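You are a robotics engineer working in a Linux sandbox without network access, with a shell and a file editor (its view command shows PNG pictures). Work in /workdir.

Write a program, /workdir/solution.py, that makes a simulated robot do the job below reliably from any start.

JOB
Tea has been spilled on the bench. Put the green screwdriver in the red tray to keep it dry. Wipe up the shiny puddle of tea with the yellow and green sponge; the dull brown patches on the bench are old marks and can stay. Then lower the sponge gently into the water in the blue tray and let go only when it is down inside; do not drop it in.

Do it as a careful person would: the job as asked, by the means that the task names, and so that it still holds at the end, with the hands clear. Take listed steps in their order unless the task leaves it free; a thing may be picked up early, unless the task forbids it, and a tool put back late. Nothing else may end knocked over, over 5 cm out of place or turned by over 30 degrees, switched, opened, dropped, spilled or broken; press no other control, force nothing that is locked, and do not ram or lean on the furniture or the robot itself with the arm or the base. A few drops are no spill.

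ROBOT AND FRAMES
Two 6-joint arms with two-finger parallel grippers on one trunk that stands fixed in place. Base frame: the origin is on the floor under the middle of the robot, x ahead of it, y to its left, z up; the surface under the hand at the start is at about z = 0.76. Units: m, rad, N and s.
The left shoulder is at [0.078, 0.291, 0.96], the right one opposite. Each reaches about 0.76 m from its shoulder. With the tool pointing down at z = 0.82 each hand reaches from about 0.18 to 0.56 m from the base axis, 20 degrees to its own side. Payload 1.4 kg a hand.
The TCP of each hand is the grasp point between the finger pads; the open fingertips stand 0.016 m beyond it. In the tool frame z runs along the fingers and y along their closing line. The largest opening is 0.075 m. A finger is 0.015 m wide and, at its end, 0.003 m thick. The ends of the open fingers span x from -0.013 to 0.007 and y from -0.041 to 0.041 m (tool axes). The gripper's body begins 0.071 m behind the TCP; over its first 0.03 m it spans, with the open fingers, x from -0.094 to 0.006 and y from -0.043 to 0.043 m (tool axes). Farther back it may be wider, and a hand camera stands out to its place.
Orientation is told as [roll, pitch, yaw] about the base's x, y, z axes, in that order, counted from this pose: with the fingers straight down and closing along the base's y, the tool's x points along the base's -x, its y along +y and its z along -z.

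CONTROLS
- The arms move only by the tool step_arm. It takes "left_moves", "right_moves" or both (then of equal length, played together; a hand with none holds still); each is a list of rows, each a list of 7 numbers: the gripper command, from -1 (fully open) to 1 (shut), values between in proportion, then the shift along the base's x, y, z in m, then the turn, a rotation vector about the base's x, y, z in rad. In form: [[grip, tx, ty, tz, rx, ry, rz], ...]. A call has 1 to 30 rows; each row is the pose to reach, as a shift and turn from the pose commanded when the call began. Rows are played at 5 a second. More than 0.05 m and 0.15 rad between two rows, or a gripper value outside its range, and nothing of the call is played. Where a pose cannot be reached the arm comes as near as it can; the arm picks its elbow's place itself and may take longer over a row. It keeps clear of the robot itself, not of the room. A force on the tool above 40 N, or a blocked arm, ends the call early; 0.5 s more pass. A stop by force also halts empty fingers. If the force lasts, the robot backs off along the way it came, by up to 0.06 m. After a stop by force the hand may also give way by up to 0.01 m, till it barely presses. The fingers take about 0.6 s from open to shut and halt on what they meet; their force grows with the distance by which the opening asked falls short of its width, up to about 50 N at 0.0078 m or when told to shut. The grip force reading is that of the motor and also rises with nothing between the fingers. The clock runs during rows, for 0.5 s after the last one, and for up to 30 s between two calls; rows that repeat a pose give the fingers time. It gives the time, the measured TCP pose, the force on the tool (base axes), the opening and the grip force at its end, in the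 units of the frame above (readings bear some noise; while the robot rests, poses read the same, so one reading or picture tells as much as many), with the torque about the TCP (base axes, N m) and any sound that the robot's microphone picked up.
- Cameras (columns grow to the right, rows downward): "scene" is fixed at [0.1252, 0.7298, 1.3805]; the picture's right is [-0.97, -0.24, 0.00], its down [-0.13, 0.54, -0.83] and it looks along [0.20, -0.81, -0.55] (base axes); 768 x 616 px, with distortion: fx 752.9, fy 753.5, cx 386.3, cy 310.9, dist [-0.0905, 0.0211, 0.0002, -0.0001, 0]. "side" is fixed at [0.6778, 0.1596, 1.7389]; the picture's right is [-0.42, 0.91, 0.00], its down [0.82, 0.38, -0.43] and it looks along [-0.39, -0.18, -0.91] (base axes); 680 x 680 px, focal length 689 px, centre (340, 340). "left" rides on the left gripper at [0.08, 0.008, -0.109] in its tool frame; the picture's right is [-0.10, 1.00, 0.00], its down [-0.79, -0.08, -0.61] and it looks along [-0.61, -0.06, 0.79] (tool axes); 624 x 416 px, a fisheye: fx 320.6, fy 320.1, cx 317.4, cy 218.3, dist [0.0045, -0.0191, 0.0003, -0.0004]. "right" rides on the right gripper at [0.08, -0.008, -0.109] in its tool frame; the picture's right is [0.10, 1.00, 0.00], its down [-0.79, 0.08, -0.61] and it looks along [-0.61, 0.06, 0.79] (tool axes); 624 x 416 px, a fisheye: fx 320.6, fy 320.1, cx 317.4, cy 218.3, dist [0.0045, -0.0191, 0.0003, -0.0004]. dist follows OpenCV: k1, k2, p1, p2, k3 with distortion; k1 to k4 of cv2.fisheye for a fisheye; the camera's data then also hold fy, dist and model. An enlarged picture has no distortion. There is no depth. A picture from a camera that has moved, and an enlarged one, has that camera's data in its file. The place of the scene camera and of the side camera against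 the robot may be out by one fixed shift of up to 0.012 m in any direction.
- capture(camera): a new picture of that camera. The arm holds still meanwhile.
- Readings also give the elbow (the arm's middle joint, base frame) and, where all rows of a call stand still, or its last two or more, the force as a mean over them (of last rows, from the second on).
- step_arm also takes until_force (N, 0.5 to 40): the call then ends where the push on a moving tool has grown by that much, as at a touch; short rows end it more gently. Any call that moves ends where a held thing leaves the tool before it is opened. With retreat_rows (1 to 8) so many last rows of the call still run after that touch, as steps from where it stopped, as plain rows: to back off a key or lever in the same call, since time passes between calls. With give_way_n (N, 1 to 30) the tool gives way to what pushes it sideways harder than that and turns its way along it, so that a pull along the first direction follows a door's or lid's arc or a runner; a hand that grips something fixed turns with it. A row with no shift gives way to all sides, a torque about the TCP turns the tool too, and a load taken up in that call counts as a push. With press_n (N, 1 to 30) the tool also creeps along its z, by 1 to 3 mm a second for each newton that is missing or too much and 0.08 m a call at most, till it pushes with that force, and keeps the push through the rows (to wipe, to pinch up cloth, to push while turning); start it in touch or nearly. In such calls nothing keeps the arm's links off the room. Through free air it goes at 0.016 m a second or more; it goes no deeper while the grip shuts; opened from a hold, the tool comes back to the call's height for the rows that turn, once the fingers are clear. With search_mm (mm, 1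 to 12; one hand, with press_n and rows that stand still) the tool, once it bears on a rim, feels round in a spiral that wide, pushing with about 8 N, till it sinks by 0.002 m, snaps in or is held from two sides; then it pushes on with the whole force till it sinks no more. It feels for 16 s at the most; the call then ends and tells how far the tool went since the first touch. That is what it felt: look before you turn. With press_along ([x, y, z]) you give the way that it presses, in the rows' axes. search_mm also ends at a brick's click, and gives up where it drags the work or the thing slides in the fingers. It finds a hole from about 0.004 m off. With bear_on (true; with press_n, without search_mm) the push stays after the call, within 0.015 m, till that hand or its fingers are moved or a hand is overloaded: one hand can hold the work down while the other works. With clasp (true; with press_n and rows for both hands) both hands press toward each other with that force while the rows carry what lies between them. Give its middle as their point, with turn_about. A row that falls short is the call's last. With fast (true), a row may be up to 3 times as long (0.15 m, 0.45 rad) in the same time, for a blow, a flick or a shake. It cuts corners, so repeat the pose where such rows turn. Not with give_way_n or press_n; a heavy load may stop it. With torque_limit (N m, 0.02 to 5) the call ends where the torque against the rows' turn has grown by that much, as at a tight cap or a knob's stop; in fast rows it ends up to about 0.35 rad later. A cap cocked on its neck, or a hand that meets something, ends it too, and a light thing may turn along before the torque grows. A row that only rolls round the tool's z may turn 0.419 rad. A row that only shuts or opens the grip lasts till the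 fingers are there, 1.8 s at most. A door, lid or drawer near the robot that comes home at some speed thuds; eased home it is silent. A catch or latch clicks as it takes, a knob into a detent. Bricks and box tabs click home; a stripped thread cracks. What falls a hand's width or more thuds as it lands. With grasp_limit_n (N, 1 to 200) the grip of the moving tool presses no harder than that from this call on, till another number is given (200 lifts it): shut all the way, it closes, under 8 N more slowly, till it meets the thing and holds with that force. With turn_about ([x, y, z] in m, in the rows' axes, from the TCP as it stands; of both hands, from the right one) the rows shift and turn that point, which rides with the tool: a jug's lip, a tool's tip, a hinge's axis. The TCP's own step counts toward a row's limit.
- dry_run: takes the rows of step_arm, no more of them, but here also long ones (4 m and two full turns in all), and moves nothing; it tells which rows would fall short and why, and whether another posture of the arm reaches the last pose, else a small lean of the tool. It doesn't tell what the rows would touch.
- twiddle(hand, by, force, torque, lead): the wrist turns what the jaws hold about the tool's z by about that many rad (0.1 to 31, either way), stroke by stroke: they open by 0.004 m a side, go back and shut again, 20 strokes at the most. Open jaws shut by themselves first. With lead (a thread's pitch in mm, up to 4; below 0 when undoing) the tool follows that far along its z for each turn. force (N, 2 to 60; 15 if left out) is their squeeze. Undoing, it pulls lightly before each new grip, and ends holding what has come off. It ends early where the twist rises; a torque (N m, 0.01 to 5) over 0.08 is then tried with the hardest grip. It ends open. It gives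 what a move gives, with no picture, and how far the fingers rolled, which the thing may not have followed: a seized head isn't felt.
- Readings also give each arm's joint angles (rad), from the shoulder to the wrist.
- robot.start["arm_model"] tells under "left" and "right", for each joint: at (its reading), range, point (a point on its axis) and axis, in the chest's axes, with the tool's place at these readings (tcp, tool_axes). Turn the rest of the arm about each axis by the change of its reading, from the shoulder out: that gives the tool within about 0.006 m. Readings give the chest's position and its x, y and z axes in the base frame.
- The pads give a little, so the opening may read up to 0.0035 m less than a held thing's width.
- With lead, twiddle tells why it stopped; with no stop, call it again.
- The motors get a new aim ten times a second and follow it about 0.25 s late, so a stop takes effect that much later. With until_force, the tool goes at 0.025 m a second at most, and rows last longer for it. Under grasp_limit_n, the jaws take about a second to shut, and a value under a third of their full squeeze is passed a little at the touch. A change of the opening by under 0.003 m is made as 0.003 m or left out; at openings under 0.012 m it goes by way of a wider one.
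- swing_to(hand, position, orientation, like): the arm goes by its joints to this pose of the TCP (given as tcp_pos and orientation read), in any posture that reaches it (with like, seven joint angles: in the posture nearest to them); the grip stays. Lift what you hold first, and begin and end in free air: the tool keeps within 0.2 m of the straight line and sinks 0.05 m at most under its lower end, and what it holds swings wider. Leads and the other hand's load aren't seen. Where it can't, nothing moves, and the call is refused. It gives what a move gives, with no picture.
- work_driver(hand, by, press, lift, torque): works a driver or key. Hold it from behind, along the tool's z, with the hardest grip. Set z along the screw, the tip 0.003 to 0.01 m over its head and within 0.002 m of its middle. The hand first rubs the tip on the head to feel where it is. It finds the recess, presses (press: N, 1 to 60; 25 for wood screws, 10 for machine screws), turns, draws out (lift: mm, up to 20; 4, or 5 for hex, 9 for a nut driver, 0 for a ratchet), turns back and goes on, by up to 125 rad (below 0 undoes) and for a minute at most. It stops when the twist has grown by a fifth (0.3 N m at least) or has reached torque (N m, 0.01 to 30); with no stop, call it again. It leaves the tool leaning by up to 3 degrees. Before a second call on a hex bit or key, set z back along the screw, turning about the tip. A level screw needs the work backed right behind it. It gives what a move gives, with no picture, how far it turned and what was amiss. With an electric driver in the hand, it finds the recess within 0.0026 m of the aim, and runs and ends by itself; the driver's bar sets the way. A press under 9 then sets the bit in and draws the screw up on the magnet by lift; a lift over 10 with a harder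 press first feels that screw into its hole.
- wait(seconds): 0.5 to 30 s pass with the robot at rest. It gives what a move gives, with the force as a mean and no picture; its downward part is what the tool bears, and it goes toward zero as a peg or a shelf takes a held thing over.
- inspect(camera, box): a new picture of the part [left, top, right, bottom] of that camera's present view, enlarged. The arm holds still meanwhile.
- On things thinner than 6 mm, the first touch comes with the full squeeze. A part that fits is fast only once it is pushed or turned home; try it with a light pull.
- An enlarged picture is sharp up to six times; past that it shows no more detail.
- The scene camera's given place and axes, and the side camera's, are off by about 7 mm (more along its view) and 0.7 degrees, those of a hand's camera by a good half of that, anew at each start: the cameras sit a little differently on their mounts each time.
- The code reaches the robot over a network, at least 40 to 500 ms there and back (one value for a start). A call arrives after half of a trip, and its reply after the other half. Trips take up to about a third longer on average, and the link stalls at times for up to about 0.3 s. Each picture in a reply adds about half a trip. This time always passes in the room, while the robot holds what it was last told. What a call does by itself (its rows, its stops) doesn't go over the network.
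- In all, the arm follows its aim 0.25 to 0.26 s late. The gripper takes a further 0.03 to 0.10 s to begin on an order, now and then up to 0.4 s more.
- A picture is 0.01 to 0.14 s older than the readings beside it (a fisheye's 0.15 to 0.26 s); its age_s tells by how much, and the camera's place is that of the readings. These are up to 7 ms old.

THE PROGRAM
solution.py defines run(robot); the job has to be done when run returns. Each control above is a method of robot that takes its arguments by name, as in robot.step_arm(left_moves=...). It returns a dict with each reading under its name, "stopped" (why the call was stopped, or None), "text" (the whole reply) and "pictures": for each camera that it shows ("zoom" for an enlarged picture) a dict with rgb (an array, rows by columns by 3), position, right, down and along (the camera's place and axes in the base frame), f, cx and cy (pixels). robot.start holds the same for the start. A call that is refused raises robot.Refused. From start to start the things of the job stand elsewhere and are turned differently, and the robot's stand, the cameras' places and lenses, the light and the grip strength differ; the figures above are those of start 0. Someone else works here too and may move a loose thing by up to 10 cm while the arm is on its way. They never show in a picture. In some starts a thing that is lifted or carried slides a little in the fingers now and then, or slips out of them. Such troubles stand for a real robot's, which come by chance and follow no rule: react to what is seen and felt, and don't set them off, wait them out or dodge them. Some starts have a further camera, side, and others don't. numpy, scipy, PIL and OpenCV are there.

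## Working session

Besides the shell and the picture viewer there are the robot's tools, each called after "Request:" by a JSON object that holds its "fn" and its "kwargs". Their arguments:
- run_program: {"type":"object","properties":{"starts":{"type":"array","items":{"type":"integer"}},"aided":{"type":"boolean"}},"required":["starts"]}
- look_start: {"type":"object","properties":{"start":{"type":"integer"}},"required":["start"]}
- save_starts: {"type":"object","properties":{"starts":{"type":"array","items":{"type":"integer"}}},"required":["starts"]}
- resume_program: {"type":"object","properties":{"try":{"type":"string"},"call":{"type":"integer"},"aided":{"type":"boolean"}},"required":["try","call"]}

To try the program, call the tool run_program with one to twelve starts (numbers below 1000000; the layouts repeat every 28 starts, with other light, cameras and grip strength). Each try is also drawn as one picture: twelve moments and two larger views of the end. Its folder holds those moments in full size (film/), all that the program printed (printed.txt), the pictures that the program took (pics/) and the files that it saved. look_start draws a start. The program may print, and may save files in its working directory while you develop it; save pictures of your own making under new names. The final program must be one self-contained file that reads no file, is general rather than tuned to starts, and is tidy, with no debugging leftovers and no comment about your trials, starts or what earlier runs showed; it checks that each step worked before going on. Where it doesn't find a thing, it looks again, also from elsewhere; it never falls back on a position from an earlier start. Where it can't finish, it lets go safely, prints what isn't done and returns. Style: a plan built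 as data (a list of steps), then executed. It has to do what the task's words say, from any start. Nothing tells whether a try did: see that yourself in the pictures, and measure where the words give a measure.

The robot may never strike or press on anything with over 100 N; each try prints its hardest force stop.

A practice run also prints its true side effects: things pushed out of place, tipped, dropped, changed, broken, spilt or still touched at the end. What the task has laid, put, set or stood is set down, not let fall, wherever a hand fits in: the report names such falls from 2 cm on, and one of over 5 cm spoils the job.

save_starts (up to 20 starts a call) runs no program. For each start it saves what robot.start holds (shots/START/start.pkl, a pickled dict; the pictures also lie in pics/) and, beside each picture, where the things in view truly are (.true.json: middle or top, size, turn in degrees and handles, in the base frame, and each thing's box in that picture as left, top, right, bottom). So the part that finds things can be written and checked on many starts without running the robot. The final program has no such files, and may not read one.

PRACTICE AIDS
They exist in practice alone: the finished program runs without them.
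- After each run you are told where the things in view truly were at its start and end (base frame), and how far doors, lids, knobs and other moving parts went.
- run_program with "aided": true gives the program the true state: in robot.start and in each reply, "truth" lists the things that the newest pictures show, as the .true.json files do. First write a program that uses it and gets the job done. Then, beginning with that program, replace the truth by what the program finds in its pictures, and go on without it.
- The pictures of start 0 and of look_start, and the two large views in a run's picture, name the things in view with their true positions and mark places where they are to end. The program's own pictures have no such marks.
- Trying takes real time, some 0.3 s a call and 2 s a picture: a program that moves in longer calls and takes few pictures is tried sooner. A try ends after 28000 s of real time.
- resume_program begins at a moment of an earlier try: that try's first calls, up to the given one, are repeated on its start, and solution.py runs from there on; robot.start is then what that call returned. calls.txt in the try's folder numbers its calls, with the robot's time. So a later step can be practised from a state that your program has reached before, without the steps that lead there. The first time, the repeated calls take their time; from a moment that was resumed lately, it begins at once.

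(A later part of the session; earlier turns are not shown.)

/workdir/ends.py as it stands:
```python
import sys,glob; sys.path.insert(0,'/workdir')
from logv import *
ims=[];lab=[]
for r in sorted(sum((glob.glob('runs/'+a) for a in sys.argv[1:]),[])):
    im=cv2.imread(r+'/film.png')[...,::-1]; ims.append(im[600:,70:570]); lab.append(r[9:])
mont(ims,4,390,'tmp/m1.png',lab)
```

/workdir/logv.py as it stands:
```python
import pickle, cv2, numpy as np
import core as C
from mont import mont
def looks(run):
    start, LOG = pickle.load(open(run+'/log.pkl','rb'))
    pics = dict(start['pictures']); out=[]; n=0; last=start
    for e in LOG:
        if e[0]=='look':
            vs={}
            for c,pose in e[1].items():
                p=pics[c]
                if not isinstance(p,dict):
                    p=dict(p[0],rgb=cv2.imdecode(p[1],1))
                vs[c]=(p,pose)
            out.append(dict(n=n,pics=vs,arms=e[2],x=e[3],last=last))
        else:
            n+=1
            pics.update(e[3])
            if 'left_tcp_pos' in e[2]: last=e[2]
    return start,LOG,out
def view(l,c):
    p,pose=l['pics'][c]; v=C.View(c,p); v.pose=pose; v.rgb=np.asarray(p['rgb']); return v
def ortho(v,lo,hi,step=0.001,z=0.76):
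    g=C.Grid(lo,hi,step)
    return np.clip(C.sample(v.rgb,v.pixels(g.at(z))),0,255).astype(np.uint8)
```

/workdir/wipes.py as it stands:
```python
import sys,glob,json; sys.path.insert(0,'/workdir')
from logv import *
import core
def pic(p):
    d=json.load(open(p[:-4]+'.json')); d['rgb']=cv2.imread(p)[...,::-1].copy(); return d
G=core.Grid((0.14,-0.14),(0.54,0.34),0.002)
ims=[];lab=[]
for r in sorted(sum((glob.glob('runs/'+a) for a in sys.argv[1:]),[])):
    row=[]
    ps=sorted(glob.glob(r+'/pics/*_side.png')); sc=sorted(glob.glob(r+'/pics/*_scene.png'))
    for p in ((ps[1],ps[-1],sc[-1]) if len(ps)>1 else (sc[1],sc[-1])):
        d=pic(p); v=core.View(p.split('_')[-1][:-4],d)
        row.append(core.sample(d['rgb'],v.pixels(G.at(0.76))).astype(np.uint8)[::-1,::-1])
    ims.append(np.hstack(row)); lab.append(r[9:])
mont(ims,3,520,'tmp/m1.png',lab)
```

Request:
{"fn": "run_program", "kwargs": {"starts": [140,141,142,143,144,145,146,147,148,149]}}

```text
start 140: the program ran to its end; ended at 164 s after 119 calls; force stops 0; side effects: none; picture: runs/023_start140/film.png
truly, at the start (base frame, m): terminal screwdriver middle [0.257, -0.161, 0.768], turned 83.0 degrees; tray reject top [0.637, -0.02, 0.763], turned -5.0 degrees; sponge middle [0.304, 0.175, 0.776]; TO TEST tray middle [0.488, 0.185, 0.78], turned 179.0 degrees; lead plug middle [0.328, -0.131, 0.764], turned to 0.0 degrees (shut 0.0, open 75.0); lead cable middle [0.341, -0.182, 0.763], turned to -0.0 degrees (shut 0.0, open 75.0); output lead middle [0.358, -0.217, 0.763], turned -141.0 degrees; rubber band middle [0.371, -0.229, 0.761], turned -90.0 degrees; wire offcut middle [0.34, -0.277, 0.761], turned -90.0 degrees; wire offcut middle [0.352, -0.276, 0.761], turned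 -90.0 degrees; crimping pliers middle [0.467, -0.17, 0.766], turned 12.0 degrees; wire offcut middle [0.329, -0.291, 0.761], turned -90.0 degrees; crimping pliers handle middle [0.471, -0.198, 0.766], turned to 0.0 degrees (shut 0.0, open 32.0); wire offcut middle [0.317, -0.312, 0.761], turned -90.0 degrees; lead plug middle [0.365, -0.301, 0.764], turned to -0.1 degrees (shut 0.0, open 75.0); lead plug middle [0.351, -0.337, 0.764], turned to -0.1 degrees (shut 0.0, open 75.0)
truly, at the end (base frame, m): terminal screwdriver middle [0.671, 0.007, 0.772], turned -4.0 degrees; tray reject top [0.65, -0.017, 0.763], turned -5.0 degrees; sponge middle [0.47, 0.184, 0.78]; TO TEST tray middle [0.488, 0.185, 0.78], turned 179.0 degrees; wire offcut middle [0.317, -0.312, 0.761], turned -90.0 degrees; wire offcut middle [0.31, -0.356, 0.761], turned -90.0 degrees; wire offcut middle [0.329, -0.291, 0.761], turned -90.0 degrees; lead plug middle [0.351, -0.337, 0.764], turned to -0.1 degrees (shut 0.0, open 75.0); wire offcut middle [0.34, -0.277, 0.761], turned -90.0 degrees; lead plug middle [0.365, -0.301, 0.764], turned to -0.1 degrees (shut 0.0, open 75.0); wire offcut middle [0.352, -0.276, 0.761], turned -90.0 degrees; lead cable middle [0.378, -0.352, 0.763], turned to -0.1 degrees (shut 0.0, open 75.0); lead cable middle [0.373, -0.385, 0.763], turned to -0.1 degrees (shut 0.0, open 75.0); output lead middle [0.399, -0.347, 0.762], turned -10.0 degrees; output lead middle [0.391, -0.389, 0.762], turned -153.0 degrees; wired led driver middle [0.336, -0.456, 0.77], turned 16.0 degrees
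truly, parts that move: lead plug turns from 0 (shut) to 75 (open) degrees: 0 at the start, 0 to 0 on the way, 0 at the end; lead cable turns from 0 (shut) to 75 (open) degrees: -0 at the start, -0 to -0 on the way, -0 at the end; crimping pliers handle turns from 0 (shut) to 32 (open) degrees: 0 at the start, 0 to 0 on the way, 0 at the end; lead plug turns from 0 (shut) to 75 (open) degrees: -0.1 at the start, -0.1 to -0.1 on the way, -0.1 at the end; lead plug turns from 0 (shut) to 75 (open) degrees: -0.1 at the start, -0.1 to -0.1 on the way, -0.1 at the end; lead cable turns from 0 (shut) to 75 (open) degrees: -0.1 at the start, -0.1 to -0.1 on the way, -0.1 at the end; lead cable turns from 0 (shut) to 75 (open) degrees: -0.1 at the start, -0.1 to -0.1 on the way, -0.1 at the end; lead plug turns from 0 (shut) to 75 (open) degrees: -0 at the start, -0 to -0 on the way, -0 at the end
Done: find the things and the puddle
Done: put the screwdriver in the red tray
Done: look the bench over again
Done: wipe up the tea with the sponge
Done: lower the sponge into the water in the blue tray
Done: draw the hands clear and check the trays

start 141: the program ran to its end; ended at 162 s after 125 calls; force stops 0; side effects: none; picture: runs/023_start141/film.png
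truly, at the start (base frame, m): terminal screwdriver middle [0.311, -0.23, 0.768], turned 78.0 degrees; tray reject top [0.617, -0.061, 0.763], turned -177.0 degrees; sponge middle [0.432, 0.088, 0.776]; TO TEST tray middle [0.604, 0.133, 0.78], turned -14.0 degrees; lead plug middle [0.378, -0.181, 0.764], turned to 0.0 degrees (shut 0.0, open 75.0); lead cable middle [0.391, -0.232, 0.763], turned to -0.0 degrees (shut 0.0, open 75.0); output lead middle [0.408, -0.267, 0.763], turned -141.0 degrees; rubber band middle [0.421, -0.279, 0.761], turned -90.0 degrees; wire offcut middle [0.39, -0.327, 0.761], turned -90.0 degrees; wire offcut middle [0.402, -0.326, 0.761], turned -90.0 degrees; wire offcut middle [0.379, -0.341, 0.761], turned -90.0 degrees; wire offcut middle [0.367, -0.362, 0.761], turned -90.0 degrees; lead plug middle [0.415, -0.351, 0.764], turned to -0.1 degrees (shut 0.0, open 75.0); crimping pliers middle [0.517, -0.22, 0.766], turned 12.0 degrees; crimping pliers handle middle [0.521, -0.248, 0.766], turned to 0.0 degrees (shut 0.0, open 32.0); lead plug middle [0.401, -0.387, 0.764], turned to -0.1 degrees (shut 0.0, open 75.0)
truly, at the end (base frame, m): terminal screwdriver middle [0.646, -0.043, 0.772], turned 3.0 degrees; tray reject top [0.625, -0.062, 0.763], turned -177.0 degrees; sponge middle [0.619, 0.13, 0.78]; TO TEST tray middle [0.604, 0.133, 0.78], turned -14.0 degrees; wire offcut middle [0.367, -0.362, 0.761], turned -90.0 degrees; wire offcut middle [0.379, -0.341, 0.761], turned -90.0 degrees; wire offcut middle [0.39, -0.327, 0.761], turned -90.0 degrees; wire offcut middle [0.36, -0.406, 0.761], turned -90.0 degrees; wire offcut middle [0.402, -0.326, 0.761], turned -90.0 degrees; lead plug middle [0.401, -0.387,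 0.764], turned to -0.1 degrees (shut 0.0, open 75.0); lead plug middle [0.415, -0.351, 0.764], turned to -0.1 degrees (shut 0.0, open 75.0); output lead middle [0.408, -0.267, 0.763], turned -141.0 degrees; lead cable middle [0.391, -0.232, 0.763], turned to -0.0 degrees (shut 0.0, open 75.0); rubber band middle [0.421, -0.279, 0.761], turned -90.0 degrees; lead cable middle [0.428, -0.402, 0.763], turned to -0.1 degrees (shut 0.0, open 75.0); lead cable middle [0.423, -0.435, 0.763], turned to -0.1 degrees (shut 0.0, open 75.0)
truly, parts that move: lead plug turns from 0 (shut) to 75 (open) degrees: 0 at the start, 0 to 0 on the way, 0 at the end; lead cable turns from 0 (shut) to 75 (open) degrees: -0 at the start, -0 to -0 on the way, -0 at the end; lead plug turns from 0 (shut) to 75 (open) degrees: -0.1 at the start, -0.1 to -0.1 on the way, -0.1 at the end; crimping pliers handle turns from 0 (shut) to 32 (open) degrees: 0 at the start, 0 to 0 on the way, 0 at the end; lead plug turns from 0 (shut) to 75 (open) degrees: -0.1 at the start, -0.1 to -0.1 on the way, -0.1 at the end; lead cable turns from 0 (shut) to 75 (open) degrees: -0 at the start, -0 to -0 on the way, -0 at the end; lead cable turns from 0 (shut) to 75 (open) degrees: -0.1 at the start, -0.1 to -0.1 on the way, -0.1 at the end; lead cable turns from 0 (shut) to 75 (open) degrees: -0.1 at the start, -0.1 to -0.1 on the way, -0.1 at the end
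Done: find the things and the puddle
Done: put the screwdriver in the red tray
Done: look the bench over again
Done: wipe up the tea with the sponge
Done: lower the sponge into the water in the blue tray
Done: draw the hands clear and check the trays

start 142: the program ran to its end; ended at 185 s after 125 calls; force stops 0; side effects: none; picture: runs/023_start142/film.png
truly, at the start (base frame, m): terminal screwdriver middle [0.384, -0.101, 0.768], turned 4.0 degrees; tray reject top [0.581, 0.012, 0.763], turned -96.0 degrees; sponge middle [0.519, 0.213, 0.776]; TO TEST tray middle [0.738, 0.229, 0.78], turned 3.0 degrees; wired led driver middle [0.334, -0.499, 0.77], turned 15.0 degrees; wired led driver middle [0.369, -0.488, 0.77], turned 16.0 degrees; output lead middle [0.342, -0.54, 0.774], turned 15.0 degrees; wired led driver middle [0.405, -0.477, 0.77], turned 16.0 degrees; output lead middle [0.379, -0.529, 0.774], turned 16.0 degrees; wired led driver middle [0.436, -0.456, 0.77], turned 16.0 degrees; output lead middle [0.412, -0.52, 0.773], turned 16.0 degrees; wire offcut middle [0.41, -0.356, 0.761], turned -90.0 degrees; lead cable middle [0.365, -0.571, 0.773], turned to 1.1 degrees (shut 0.0, open 75.0); lead cable middle [0.405, -0.556, 0.775], turned to 1.8 degrees (shut 0.0, open 75.0); output lead middle [0.441, -0.5, 0.774], turned 16.0 degrees; wire offcut middle [0.417, -0.312, 0.761], turned -90.0 degrees
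truly, at the end (base frame, m): terminal screwdriver middle [0.591, 0.015, 0.772], turned 99.0 degrees; tray reject top [0.583, 0.013, 0.763], turned -95.0 degrees; sponge middle [0.728, 0.228, 0.78]; TO TEST tray middle [0.738, 0.229, 0.78], turned 3.0 degrees; wire offcut middle [0.41, -0.356, 0.761], turned -90.0 degrees; wire offcut middle [0.417, -0.312, 0.761], turned -90.0 degrees; wire offcut middle [0.429, -0.291, 0.761], turned -90.0 degrees; lead plug middle [0.451, -0.337, 0.764], turned to -0.1 degrees (shut 0.0, open 75.0); wire offcut middle [0.44, -0.277, 0.761], turned -90.0 degrees; wired led driver middle [0.334, -0.499, 0.77], turned 15.0 degrees; wired led driver middle [0.369, -0.488, 0.77], turned 16.0 degrees; wire offcut middle [0.452, -0.276, 0.761], turned -90.0 degrees; lead plug middle [0.465, -0.301, 0.764], turned to -0.1 degrees (shut 0.0, open 75.0); wired led driver middle [0.405, -0.477, 0.77], turned 16.0 degrees; terminal release button middle [0.332, -0.523, 0.779], slid to -0.0 (shut 0.0, open 0.002); terminal release button middle [0.368, -0.513, 0.779], slid to -0.0 (shut 0.0, open 0.002)
truly, parts that move: lead cable turns from 0 (shut) to 75 (open) degrees: 1.1 at the start, 1.1 to 1.1 on the way, 1.1 at the end; lead cable turns from 0 (shut) to 75 (open) degrees: 1.8 at the start, 1.8 to 1.8 on the way, 1.8 at the end; lead plug turns from 0 (shut) to 75 (open) degrees: -0.1 at the start, -0.1 to -0.1 on the way, -0.1 at the end; lead plug turns from 0 (shut) to 75 (open) degrees: -0.1 at the start, -0.1 to -0.1 on the way, -0.1 at the end; lead cable turns from 0 (shut) to 75 (open) degrees: -0.1 at the start, -0.1 to -0 on the way, -0 at the end; terminal release button slides from 0 (shut) to 2 (open) mm: -0 at the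 start, -0 to -0 on the way, -0 at the end; lead plug turns from 0 (shut) to 75 (open) degrees: 0 at the start, 0 to 0 on the way, 0 at the end; crimping pliers handle turns from 0 (shut) to 32 (open) degrees: 0 at the start, 0 to 0 on the way, 0 at the end
Done: find the things and the puddle
Done: put the screwdriver in the red tray
Done: look the bench over again
Done: wipe up the tea with the sponge
Done: lower the sponge into the water in the blue tray
Done: draw the hands clear and check the trays

start 143: the program ran to its end; ended at 202 s after 125 calls; force stops 0; side effects: none; picture: runs/023_start143/film.png
truly, at the start (base frame, m): terminal screwdriver middle [0.318, -0.197, 0.768], turned -116.0 degrees; tray reject top [0.59, -0.01, 0.763], turned 0.0 degrees; sponge middle [0.404, 0.222, 0.776]; TO TEST tray middle [0.622, 0.203, 0.78], turned 130.0 degrees; lead plug middle [0.378, -0.131, 0.764], turned to 0.0 degrees (shut 0.0, open 75.0); lead cable middle [0.391, -0.182, 0.763], turned to -0.0 degrees (shut 0.0, open 75.0); output lead middle [0.408, -0.217, 0.763], turned -141.0 degrees; rubber band middle [0.421, -0.229, 0.761], turned -90.0 degrees; wire offcut middle [0.39, -0.277, 0.761], turned -90.0 degrees; wire offcut middle [0.402, -0.276, 0.761], turned -90.0 degrees; wire offcut middle [0.379, -0.291, 0.761], turned -90.0 degrees; crimping pliers middle [0.517, -0.17, 0.766], turned 12.0 degrees; wire offcut middle [0.367, -0.312, 0.761], turned -90.0 degrees; lead plug middle [0.415, -0.301, 0.764], turned to -0.1 degrees (shut 0.0, open 75.0); crimping pliers handle middle [0.521, -0.198, 0.766], turned to 0.0 degrees (shut 0.0, open 32.0); lead plug middle [0.401, -0.337, 0.764], turned to -0.1 degrees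 (shut 0.0, open 75.0)
truly, at the end (base frame, m): terminal screwdriver middle [0.594, 0.013, 0.772], turned 150.0 degrees; tray reject top [0.596, -0.008, 0.763], turned 0.0 degrees; sponge middle [0.615, 0.217, 0.78]; TO TEST tray middle [0.622, 0.203, 0.78], turned 130.0 degrees; wire offcut middle [0.367, -0.312, 0.761], turned -90.0 degrees; wire offcut middle [0.36, -0.356, 0.761], turned -90.0 degrees; wire offcut middle [0.379, -0.291, 0.761], turned -90.0 degrees; wire offcut middle [0.39, -0.277, 0.761], turned -90.0 degrees; lead plug middle [0.401, -0.337, 0.764], turned to -0.1 degrees (shut 0.0, open 75.0); wire offcut middle [0.402, -0.276, 0.761], turned -90.0 degrees; lead plug middle [0.415, -0.301, 0.764], turned to -0.1 degrees (shut 0.0, open 75.0); lead cable middle [0.428, -0.352, 0.763], turned to -0.1 degrees (shut 0.0, open 75.0); lead cable middle [0.423, -0.385, 0.763], turned to -0.1 degrees (shut 0.0, open 75.0); output lead middle [0.408, -0.217, 0.763], turned -141.0 degrees; rubber band middle [0.421, -0.229, 0.761], turned -90.0 degrees; wired led driver middle [0.386, -0.456, 0.77], turned 16.0 degrees
truly, parts that move: lead plug turns from 0 (shut) to 75 (open) degrees: 0 at the start, 0 to 0 on the way, 0 at the end; lead cable turns from 0 (shut) to 75 (open) degrees: -0 at the start, -0 to -0 on the way, -0 at the end; lead plug turns from 0 (shut) to 75 (open) degrees: -0.1 at the start, -0.1 to -0.1 on the way, -0.1 at the end; crimping pliers handle turns from 0 (shut) to 32 (open) degrees: 0 at the start, 0 to 0 on the way, 0 at the end; lead plug turns from 0 (shut) to 75 (open) degrees: -0.1 at the start, -0.1 to -0.1 on the way, -0.1 at the end; lead cable turns from 0 (shut) to 75 (open) degrees: -0.1 at the start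, -0.1 to -0.1 on the way, -0.1 at the end; lead cable turns from 0 (shut) to 75 (open) degrees: -0.1 at the start, -0.1 to -0.1 on the way, -0.1 at the end; lead cable turns from 0 (shut) to 75 (open) degrees: -0 at the start, -0 to -0 on the way, -0 at the end
Done: find the things and the puddle
Done: put the screwdriver in the red tray
Done: look the bench over again
Done: wipe up the tea with the sponge
Done: lower the sponge into the water in the blue tray
Done: draw the hands clear and check the trays

start 144: the program ran to its end; ended at 150 s after 125 calls; force stops 0; side effects: none; picture: runs/023_start144/film.png
truly, at the start (base frame, m): terminal screwdriver middle [0.349, -0.191, 0.768], turned -31.0 degrees; tray reject top [0.64, -0.01, 0.763], turned 0.0 degrees; sponge middle [0.459, 0.18, 0.776]; TO TEST tray middle [0.649, 0.206, 0.78], turned 160.0 degrees; lead plug middle [0.428, -0.131, 0.764], turned to 0.0 degrees (shut 0.0, open 75.0); lead cable middle [0.441, -0.182, 0.763], turned to -0.0 degrees (shut 0.0, open 75.0); output lead middle [0.458, -0.217, 0.763], turned -141.0 degrees; rubber band middle [0.471, -0.229, 0.761], turned -90.0 degrees; wire offcut middle [0.44, -0.277, 0.761], turned -90.0 degrees; wire offcut middle [0.429, -0.291, 0.761], turned -90.0 degrees; wire offcut middle [0.452, -0.276, 0.761], turned -90.0 degrees; wire offcut middle [0.417, -0.312, 0.761], turned -90.0 degrees; lead plug middle [0.465, -0.301, 0.764], turned to -0.1 degrees (shut 0.0, open 75.0); crimping pliers middle [0.567, -0.17, 0.766], turned 12.0 degrees; wire offcut middle [0.41, -0.356, 0.761], turned -90.0 degrees; lead plug middle [0.451, -0.337, 0.764], turned to -0.1 degrees (shut 0.0, open 75.0)
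truly, at the end (base frame, m): terminal screwdriver middle [0.666, 0.015, 0.772], turned -30.0 degrees; tray reject top [0.645, -0.008, 0.763], turned 0.0 degrees; sponge middle [0.638, 0.218, 0.78]; TO TEST tray middle [0.649, 0.206, 0.78], turned 160.0 degrees; wire offcut middle [0.41, -0.356, 0.761], turned -90.0 degrees; wire offcut middle [0.417, -0.312, 0.761], turned -90.0 degrees; wire offcut middle [0.429, -0.291, 0.761], turned -90.0 degrees; lead plug middle [0.451, -0.337, 0.764], turned to -0.1 degrees (shut 0.0, open 75.0); wire offcut middle [0.44, -0.277, 0.761], turned -90.0 degrees; wired led driver middle [0.334, -0.499, 0.77], turned 15.0 degrees; wired led driver middle [0.369, -0.488, 0.77], turned 16.0 degrees; wire offcut middle [0.452, -0.276, 0.761], turned -90.0 degrees; lead plug middle [0.465, -0.301, 0.764], turned to -0.1 degrees (shut 0.0, open 75.0); wired led driver middle [0.405, -0.477, 0.77], turned 16.0 degrees; terminal release button middle [0.368, -0.513, 0.779], slid to -0.0 (shut 0.0, open 0.002); terminal release button middle [0.332, -0.523, 0.779], slid to -0.0 (shut 0.0, open 0.002)
truly, parts that move: lead plug turns from 0 (shut) to 75 (open) degrees: 0 at the start, 0 to 0 on the way, 0 at the end; lead cable turns from 0 (shut) to 75 (open) degrees: -0 at the start, -0.1 to -0 on the way, -0 at the end; lead plug turns from 0 (shut) to 75 (open) degrees: -0.1 at the start, -0.1 to -0.1 on the way, -0.1 at the end; lead plug turns from 0 (shut) to 75 (open) degrees: -0.1 at the start, -0.1 to -0.1 on the way, -0.1 at the end; terminal release button slides from 0 (shut) to 2 (open) mm: -0 at the start, -0 to -0 on the way, -0 at the end; lead cable turns from 0 (shut) to 75 (open) degrees: -0 at the start, -0 to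 -0 on the way, -0 at the end; lead cable turns from 0 (shut) to 75 (open) degrees: -0.1 at the start, -0.1 to -0.1 on the way, -0.1 at the end; crimping pliers handle turns from 0 (shut) to 32 (open) degrees: 0 at the start, 0 to 0 on the way, 0 at the end
Done: find the things and the puddle
Done: put the screwdriver in the red tray
Done: look the bench over again
Done: wipe up the tea with the sponge
Done: lower the sponge into the water in the blue tray
Done: draw the hands clear and check the trays

start 145: the program ran to its end; ended at 162 s after 125 calls; force stops 0; side effects: none; picture: runs/023_start145/film.png
truly, at the start (base frame, m): terminal screwdriver middle [0.257, -0.089, 0.768], turned -122.0 degrees; tray reject top [0.54, 0.04, 0.763], turned 0.0 degrees; sponge middle [0.32, 0.165, 0.776]; TO TEST tray middle [0.549, 0.259, 0.78], turned 98.0 degrees; lead plug middle [0.328, -0.081, 0.764], turned to 0.0 degrees (shut 0.0, open 75.0); lead cable middle [0.341, -0.132, 0.763], turned to -0.0 degrees (shut 0.0, open 75.0); output lead middle [0.358, -0.167, 0.763], turned -141.0 degrees; rubber band middle [0.371, -0.179, 0.761], turned -90.0 degrees; crimping pliers middle [0.467, -0.12, 0.766], turned 12.0 degrees; wire offcut middle [0.34, -0.227, 0.761], turned -90.0 degrees; wire offcut middle [0.352, -0.226, 0.761], turned -90.0 degrees; wire offcut middle [0.329, -0.241, 0.761], turned -90.0 degrees; crimping pliers handle middle [0.471, -0.148, 0.766], turned to 0.0 degrees (shut 0.0, open 32.0); wire offcut middle [0.317, -0.262, 0.761], turned -90.0 degrees; lead plug middle [0.365, -0.251, 0.764], turned to -0.1 degrees (shut 0.0, open 75.0); REJECT tray middle [0.54, 0.04, 0.78], turned 0.0 degrees
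truly, at the end (base frame, m): terminal screwdriver middle [0.557, 0.036, 0.772], turned 1.0 degrees; tray reject top [0.54, 0.041, 0.763], turned 0.0 degrees; sponge middle [0.554, 0.272, 0.78]; TO TEST tray middle [0.549, 0.259, 0.78], turned 98.0 degrees; wire offcut middle [0.31, -0.306, 0.761], turned -90.0 degrees; lead plug middle [0.351, -0.287, 0.764], turned to -0.1 degrees (shut 0.0, open 75.0); wired led driver middle [0.336, -0.406, 0.77], turned 16.0 degrees; wire offcut middle [0.317, -0.262, 0.761], turned -90.0 degrees; terminal release button middle [0.335, -0.431, 0.779], slid to -0.0 (shut 0.0, open 0.002); lead cable middle [0.373, -0.335, 0.763], turned to -0.1 degrees (shut 0.0, open 75.0); wired led driver middle [0.305, -0.427, 0.77], turned 16.0 degrees; lead cable middle [0.378, -0.302, 0.763], turned to -0.1 degrees (shut 0.0, open 75.0); lead plug middle [0.375, -0.37, 0.764], turned to -0.0 degrees (shut 0.0, open 75.0); wire offcut middle [0.329, -0.241, 0.761], turned -90.0 degrees; terminal release button middle [0.304, -0.452, 0.779], slid to -0.0 (shut 0.0, open 0.002); output lead middle [0.391, -0.339, 0.762], turned -153.0 degrees
truly, parts that move: lead plug turns from 0 (shut) to 75 (open) degrees: 0 at the start, 0 to 0 on the way, 0 at the end; lead cable turns from 0 (shut) to 75 (open) degrees: -0 at the start, -0 to -0 on the way, -0 at the end; crimping pliers handle turns from 0 (shut) to 32 (open) degrees: 0 at the start, 0 to 0 on the way, 0 at the end; lead plug turns from 0 (shut) to 75 (open) degrees: -0.1 at the start, -0.1 to -0.1 on the way, -0.1 at the end; lead plug turns from 0 (shut) to 75 (open) degrees: -0.1 at the start, -0.1 to -0.1 on the way, -0.1 at the end; terminal release button slides from 0 (shut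) to 2 (open) mm: -0 at the start, -0 to -0 on the way, -0 at the end; lead cable turns from 0 (shut) to 75 (open) degrees: -0.1 at the start, -0.1 to -0.1 on the way, -0.1 at the end; lead cable turns from 0 (shut) to 75 (open) degrees: -0.1 at the start, -0.1 to -0.1 on the way, -0.1 at the end
Done: find the things and the puddle
Done: put the screwdriver in the red tray
Done: look the bench over again
Done: wipe up the tea with the sponge
Done: lower the sponge into the water in the blue tray
Done: draw the hands clear and check the trays

start 146: the program ran to its end; ended at 161 s after 124 calls; force stops 0; side effects: none; picture: runs/023_start146/film.png
truly, at the start (base frame, m): terminal screwdriver middle [0.321, -0.294, 0.768], turned -94.0 degrees; tray reject top [0.59, -0.01, 0.763], turned 0.0 degrees; sponge middle [0.355, 0.11, 0.776]; TO TEST tray middle [0.593, 0.171, 0.78], turned -2.0 degrees; lead plug middle [0.378, -0.131, 0.764], turned to 0.0 degrees (shut 0.0, open 75.0); lead cable middle [0.391, -0.182, 0.763], turned to -0.0 degrees (shut 0.0, open 75.0); output lead middle [0.408, -0.217, 0.763], turned -141.0 degrees; rubber band middle [0.421, -0.229, 0.761], turned -90.0 degrees; wire offcut middle [0.39, -0.277, 0.761], turned -90.0 degrees; wire offcut middle [0.402, -0.276, 0.761], turned -90.0 degrees; wire offcut middle [0.379, -0.291, 0.761], turned -90.0 degrees; wire offcut middle [0.367, -0.312, 0.761], turned -90.0 degrees; lead plug middle [0.415, -0.301, 0.764], turned to -0.1 degrees (shut 0.0, open 75.0); crimping pliers middle [0.517, -0.17, 0.766], turned 12.0 degrees; crimping pliers handle middle [0.521, -0.198, 0.766], turned to 0.0 degrees (shut 0.0, open 32.0); lead plug middle [0.401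, -0.337, 0.764], turned to -0.1 degrees (shut 0.0, open 75.0)
truly, at the end (base frame, m): terminal screwdriver middle [0.597, 0.008, 0.772], turned 150.0 degrees; tray reject top [0.594, -0.01, 0.763], turned 0.0 degrees; sponge middle [0.588, 0.17, 0.78]; TO TEST tray middle [0.593, 0.171, 0.78], turned -2.0 degrees; wire offcut middle [0.367, -0.312, 0.761], turned -90.0 degrees; wire offcut middle [0.36, -0.356, 0.761], turned -90.0 degrees; wire offcut middle [0.379, -0.291, 0.761], turned -90.0 degrees; wire offcut middle [0.39, -0.277, 0.761], turned -90.0 degrees; lead plug middle [0.401, -0.337, 0.764], turned to -0.1 degrees (shut 0.0, open 75.0); wire offcut middle [0.402, -0.276, 0.761], turned -90.0 degrees; lead plug middle [0.415, -0.301, 0.764], turned to -0.1 degrees (shut 0.0, open 75.0); lead cable middle [0.428, -0.352, 0.763], turned to -0.1 degrees (shut 0.0, open 75.0); lead cable middle [0.423, -0.385, 0.763], turned to -0.1 degrees (shut 0.0, open 75.0); output lead middle [0.408, -0.217, 0.763], turned -141.0 degrees; wired led driver middle [0.386, -0.456, 0.77], turned 16.0 degrees; wired led driver middle [0.355, -0.477, 0.77], turned 16.0 degrees
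truly, parts that move: lead plug turns from 0 (shut) to 75 (open) degrees: 0 at the start, 0 to 0 on the way, 0 at the end; lead cable turns from 0 (shut) to 75 (open) degrees: -0 at the start, -1.1 to -0 on the way, -0 at the end; lead plug turns from 0 (shut) to 75 (open) degrees: -0.1 at the start, -0.1 to -0.1 on the way, -0.1 at the end; crimping pliers handle turns from 0 (shut) to 32 (open) degrees: 0 at the start, 0 to 0 on the way, 0 at the end; lead plug turns from 0 (shut) to 75 (open) degrees: -0.1 at the start, -0.1 to -0.1 on the way, -0.1 at the end; lead cable turns from 0 (shut) to 75 (open) degrees: -0.1 at the start, -0.1 to -0.1 on the way, -0.1 at the end; lead cable turns from 0 (shut) to 75 (open) degrees: -0.1 at the start, -0.1 to -0.1 on the way, -0.1 at the end; lead cable turns from 0 (shut) to 75 (open) degrees: -0 at the start, -0 to -0 on the way, -0 at the end
Done: find the things and the puddle
Done: put the screwdriver in the red tray
Done: look the bench over again
Done: wipe up the tea with the sponge
Done: lower the sponge into the water in the blue tray
Done: draw the hands clear and check the trays

start 147: the program ran to its end; ended at 148 s after 120 calls; force stops 0; side effects: none; picture: runs/023_start147/film.png
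truly, at the start (base frame, m): terminal screwdriver middle [0.226, -0.077, 0.768], turned -117.0 degrees; tray reject top [0.54, 0.04, 0.763], turned 0.0 degrees; sponge middle [0.276, 0.308, 0.776]; TO TEST tray middle [0.543, 0.258, 0.78], turned -53.0 degrees; lead plug middle [0.328, -0.081, 0.764], turned to 0.0 degrees (shut 0.0, open 75.0); lead cable middle [0.341, -0.132, 0.763], turned to -0.0 degrees (shut 0.0, open 75.0); output lead middle [0.358, -0.167, 0.763], turned -141.0 degrees; rubber band middle [0.371, -0.179, 0.761], turned -90.0 degrees; crimping pliers middle [0.467, -0.12, 0.766], turned 12.0 degrees; wire offcut middle [0.34, -0.227, 0.761], turned -90.0 degrees; wire offcut middle [0.352, -0.226, 0.761], turned -90.0 degrees; crimping pliers handle middle [0.471, -0.148, 0.766], turned to 0.0 degrees (shut 0.0, open 32.0); wire offcut middle [0.329, -0.241, 0.761], turned -90.0 degrees; REJECT tray middle [0.54, 0.04, 0.78], turned 0.0 degrees; lead plug middle [0.365, -0.251, 0.764], turned to -0.1 degrees (shut 0.0, open 75.0); wire offcut middle [0.317, -0.262, 0.761], turned -90.0 degrees
truly, at the end (base frame, m): terminal screwdriver middle [0.557, 0.039, 0.772], turned 0.0 degrees; tray reject top [0.542, 0.043, 0.763], turned 0.0 degrees; sponge middle [0.536, 0.277, 0.78]; TO TEST tray middle [0.543, 0.258, 0.78], turned -53.0 degrees; wire offcut middle [0.31, -0.306, 0.761], turned -90.0 degrees; lead plug middle [0.351, -0.287, 0.764], turned to -0.1 degrees (shut 0.0, open 75.0); wire offcut middle [0.317, -0.262, 0.761], turned -90.0 degrees; wired led driver middle [0.336, -0.406, 0.77], turned 16.0 degrees; lead cable middle [0.373, -0.335, 0.763], turned to -0.1 degrees (shut 0.0, open 75.0); terminal release button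 middle [0.335, -0.431, 0.779], slid to -0.0 (shut 0.0, open 0.002); wired led driver middle [0.305, -0.427, 0.77], turned 16.0 degrees; lead cable middle [0.378, -0.302, 0.763], turned to -0.1 degrees (shut 0.0, open 75.0); wire offcut middle [0.329, -0.241, 0.761], turned -90.0 degrees; lead plug middle [0.375, -0.37, 0.764], turned to -0.0 degrees (shut 0.0, open 75.0); output lead middle [0.391, -0.339, 0.762], turned -153.0 degrees; lead plug middle [0.365, -0.251, 0.764], turned to -0.1 degrees (shut 0.0, open 75.0)
truly, parts that move: lead plug turns from 0 (shut) to 75 (open) degrees: 0 at the start, 0 to 0 on the way, 0 at the end; lead cable turns from 0 (shut) to 75 (open) degrees: -0 at the start, -0 to -0 on the way, -0 at the end; crimping pliers handle turns from 0 (shut) to 32 (open) degrees: 0 at the start, 0 to 0 on the way, 0 at the end; lead plug turns from 0 (shut) to 75 (open) degrees: -0.1 at the start, -0.1 to -0.1 on the way, -0.1 at the end; lead plug turns from 0 (shut) to 75 (open) degrees: -0.1 at the start, -0.1 to -0.1 on the way, -0.1 at the end; lead cable turns from 0 (shut) to 75 (open) degrees: -0.1 at the start, -0.1 to -0.1 on the way, -0.1 at the end; lead cable turns from 0 (shut) to 75 (open) degrees: -0.1 at the start, -0.1 to -0.1 on the way, -0.1 at the end; lead plug turns from 0 (shut) to 75 (open) degrees: -0 at the start, -0 to -0 on the way, -0 at the end
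Done: find the things and the puddle
Done: put the screwdriver in the red tray
Done: look the bench over again
Done: wipe up the tea with the sponge
Done: lower the sponge into the water in the blue tray
Done: draw the hands clear and check the trays

start 148: the program ran to its end; ended at 182 s after 130 calls; force stops 0; side effects: none; picture: runs/023_start148/film.png
truly, at the start (base frame, m): terminal screwdriver middle [0.236, -0.152, 0.768], turned 81.0 degrees; tray reject top [0.54, -0.01, 0.763], turned 0.0 degrees; sponge middle [0.279, 0.245, 0.776]; TO TEST tray middle [0.471, 0.21, 0.78], turned -139.0 degrees; lead plug middle [0.328, -0.131, 0.764], turned to 0.0 degrees (shut 0.0, open 75.0); lead cable middle [0.341, -0.182, 0.763], turned to -0.0 degrees (shut 0.0, open 75.0); output lead middle [0.358, -0.217, 0.763], turned -141.0 degrees; rubber band middle [0.371, -0.229, 0.761], turned -90.0 degrees; crimping pliers middle [0.467, -0.17, 0.766], turned 12.0 degrees; wire offcut middle [0.34, -0.277, 0.761], turned -90.0 degrees; wire offcut middle [0.352, -0.276, 0.761], turned -90.0 degrees; crimping pliers handle middle [0.471, -0.198, 0.766], turned to 0.0 degrees (shut 0.0, open 32.0); wire offcut middle [0.329, -0.291, 0.761], turned -90.0 degrees; lead plug middle [0.365, -0.301, 0.764], turned to -0.1 degrees (shut 0.0, open 75.0); wire offcut middle [0.317, -0.312, 0.761], turned -90.0 degrees; REJECT tray middle [0.54, -0.01, 0.78], turned 0.0 degrees
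truly, at the end (base frame, m): terminal screwdriver middle [0.512, 0.001, 0.772], turned 135.0 degrees; tray reject top [0.541, -0.011, 0.763], turned 0.0 degrees; sponge middle [0.467, 0.203, 0.78]; TO TEST tray middle [0.471, 0.21, 0.78], turned -139.0 degrees; wire offcut middle [0.31, -0.356, 0.761], turned -90.0 degrees; wire offcut middle [0.317, -0.312, 0.761], turned -90.0 degrees; lead plug middle [0.351, -0.337, 0.764], turned to -0.1 degrees (shut 0.0, open 75.0); wire offcut middle [0.329, -0.291, 0.761], turned -90.0 degrees; lead plug middle [0.365, -0.301, 0.764], turned to -0.1 degrees (shut 0.0, open 75.0); wire offcut middle [0.34, -0.277, 0.761], turned -90.0 degrees; wire offcut middle [0.352, -0.276, 0.761], turned -90.0 degrees; lead cable middle [0.378, -0.352, 0.763], turned to -0.1 degrees (shut 0.0, open 75.0); lead cable middle [0.373, -0.385, 0.763], turned to -0.1 degrees (shut 0.0, open 75.0); output lead middle [0.399, -0.347, 0.762], turned -10.0 degrees; output lead middle [0.391, -0.389, 0.762], turned -153.0 degrees; wired led driver middle [0.336, -0.456, 0.77], turned 16.0 degrees
truly, parts that move: lead plug turns from 0 (shut) to 75 (open) degrees: 0 at the start, 0 to 0 on the way, 0 at the end; lead cable turns from 0 (shut) to 75 (open) degrees: -0 at the start, -0 to -0 on the way, -0 at the end; crimping pliers handle turns from 0 (shut) to 32 (open) degrees: 0 at the start, 0 to 0 on the way, 0 at the end; lead plug turns from 0 (shut) to 75 (open) degrees: -0.1 at the start, -0.1 to -0.1 on the way, -0.1 at the end; lead plug turns from 0 (shut) to 75 (open) degrees: -0.1 at the start, -0.1 to -0.1 on the way, -0.1 at the end; lead cable turns from 0 (shut) to 75 (open) degrees: -0.1 at the start, -0.1 to -0.1 on the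 way, -0.1 at the end; lead cable turns from 0 (shut) to 75 (open) degrees: -0.1 at the start, -0.1 to -0.1 on the way, -0.1 at the end; lead plug turns from 0 (shut) to 75 (open) degrees: -0 at the start, -0 to -0 on the way, -0 at the end
Done: find the things and the puddle
Done: put the screwdriver in the red tray
Done: look the bench over again
Done: wipe up the tea with the sponge
Done: lower the sponge into the water in the blue tray
Done: draw the hands clear and check the trays

start 149: the program ran to its end; ended at 168 s after 126 calls; force stops 0; side effects: none; picture: runs/023_start149/film.png
truly, at the start (base frame, m): terminal screwdriver middle [0.312, -0.235, 0.768], turned 90.0 degrees; tray reject top [0.64, -0.01, 0.763], turned 0.0 degrees; sponge middle [0.393, 0.234, 0.776]; TO TEST tray middle [0.706, 0.192, 0.78], turned 162.0 degrees; lead plug middle [0.428, -0.131, 0.764], turned to 0.0 degrees (shut 0.0, open 75.0); lead cable middle [0.441, -0.182, 0.763], turned to -0.0 degrees (shut 0.0, open 75.0); output lead middle [0.458, -0.217, 0.763], turned -141.0 degrees; rubber band middle [0.471, -0.229, 0.761], turned -90.0 degrees; wire offcut middle [0.44, -0.277, 0.761], turned -90.0 degrees; wire offcut middle [0.429, -0.291, 0.761], turned -90.0 degrees; wire offcut middle [0.452, -0.276, 0.761], turned -90.0 degrees; wire offcut middle [0.417, -0.312, 0.761], turned -90.0 degrees; lead plug middle [0.465, -0.301, 0.764], turned to -0.1 degrees (shut 0.0, open 75.0); crimping pliers middle [0.567, -0.17, 0.766], turned 12.0 degrees; crimping pliers handle middle [0.571, -0.198, 0.766], turned to 0.0 degrees (shut 0.0, open 32.0); wire offcut middle [0.41, -0.356, 0.761], turned -90.0 degrees
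truly, at the end (base frame, m): terminal screwdriver middle [0.669, 0.014, 0.772], turned 1.0 degrees; tray reject top [0.646, -0.008, 0.763], turned 0.0 degrees; sponge middle [0.695, 0.197, 0.78]; TO TEST tray middle [0.706, 0.192, 0.78], turned 162.0 degrees; wire offcut middle [0.41, -0.356, 0.761], turned -90.0 degrees; wire offcut middle [0.417, -0.312, 0.761], turned -90.0 degrees; wire offcut middle [0.429, -0.291, 0.761], turned -90.0 degrees; wired led driver middle [0.334, -0.499, 0.77], turned 15.0 degrees; lead plug middle [0.451, -0.337, 0.764], turned to -0.1 degrees (shut 0.0, open 75.0); wire offcut middle [0.44, -0.277, 0.761], turned -90.0 degrees; wired led driver middle [0.369, -0.488, 0.77], turned 16.0 degrees; wire offcut middle [0.452, -0.276, 0.761], turned -90.0 degrees; wired led driver middle [0.405, -0.477, 0.77], turned 16.0 degrees; terminal release button middle [0.332, -0.523, 0.779], slid to -0.0 (shut 0.0, open 0.002); lead plug middle [0.465, -0.301, 0.764], turned to -0.1 degrees (shut 0.0, open 75.0); terminal release button middle [0.368, -0.513, 0.779], slid to -0.0 (shut 0.0, open 0.002)
truly, parts that move: lead plug turns from 0 (shut) to 75 (open) degrees: 0 at the start, 0 to 0 on the way, 0 at the end; lead cable turns from 0 (shut) to 75 (open) degrees: -0 at the start, -0.1 to -0 on the way, -0 at the end; lead plug turns from 0 (shut) to 75 (open) degrees: -0.1 at the start, -0.1 to -0.1 on the way, -0.1 at the end; crimping pliers handle turns from 0 (shut) to 32 (open) degrees: 0 at the start, 0 to 0 on the way, 0 at the end; lead plug turns from 0 (shut) to 75 (open) degrees: -0.1 at the start, -0.1 to -0.1 on the way, -0.1 at the end; terminal release button slides from 0 (shut) to 2 (open) mm: -0 at the start,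 -0 to -0 on the way, -0 at the end; lead cable turns from 0 (shut) to 75 (open) degrees: -0.1 at the start, -0.1 to -0.1 on the way, -0.1 at the end; lead cable turns from 0 (shut) to 75 (open) degrees: -0.1 at the start, -0.1 to -0.1 on the way, -0.1 at the end
Done: find the things and the puddle
Done: put the screwdriver in the red tray
Done: look the bench over again
Done: wipe up the tea with the sponge
Done: lower the sponge into the water in the blue tray
Done: draw the hands clear and check the trays
```

```bash
cd /workdir && python3 wipes.py '023_*' && cp tmp/m1.png tmp/m2.png && python3 ends.py '023_*'
```

```text
(no output)
```

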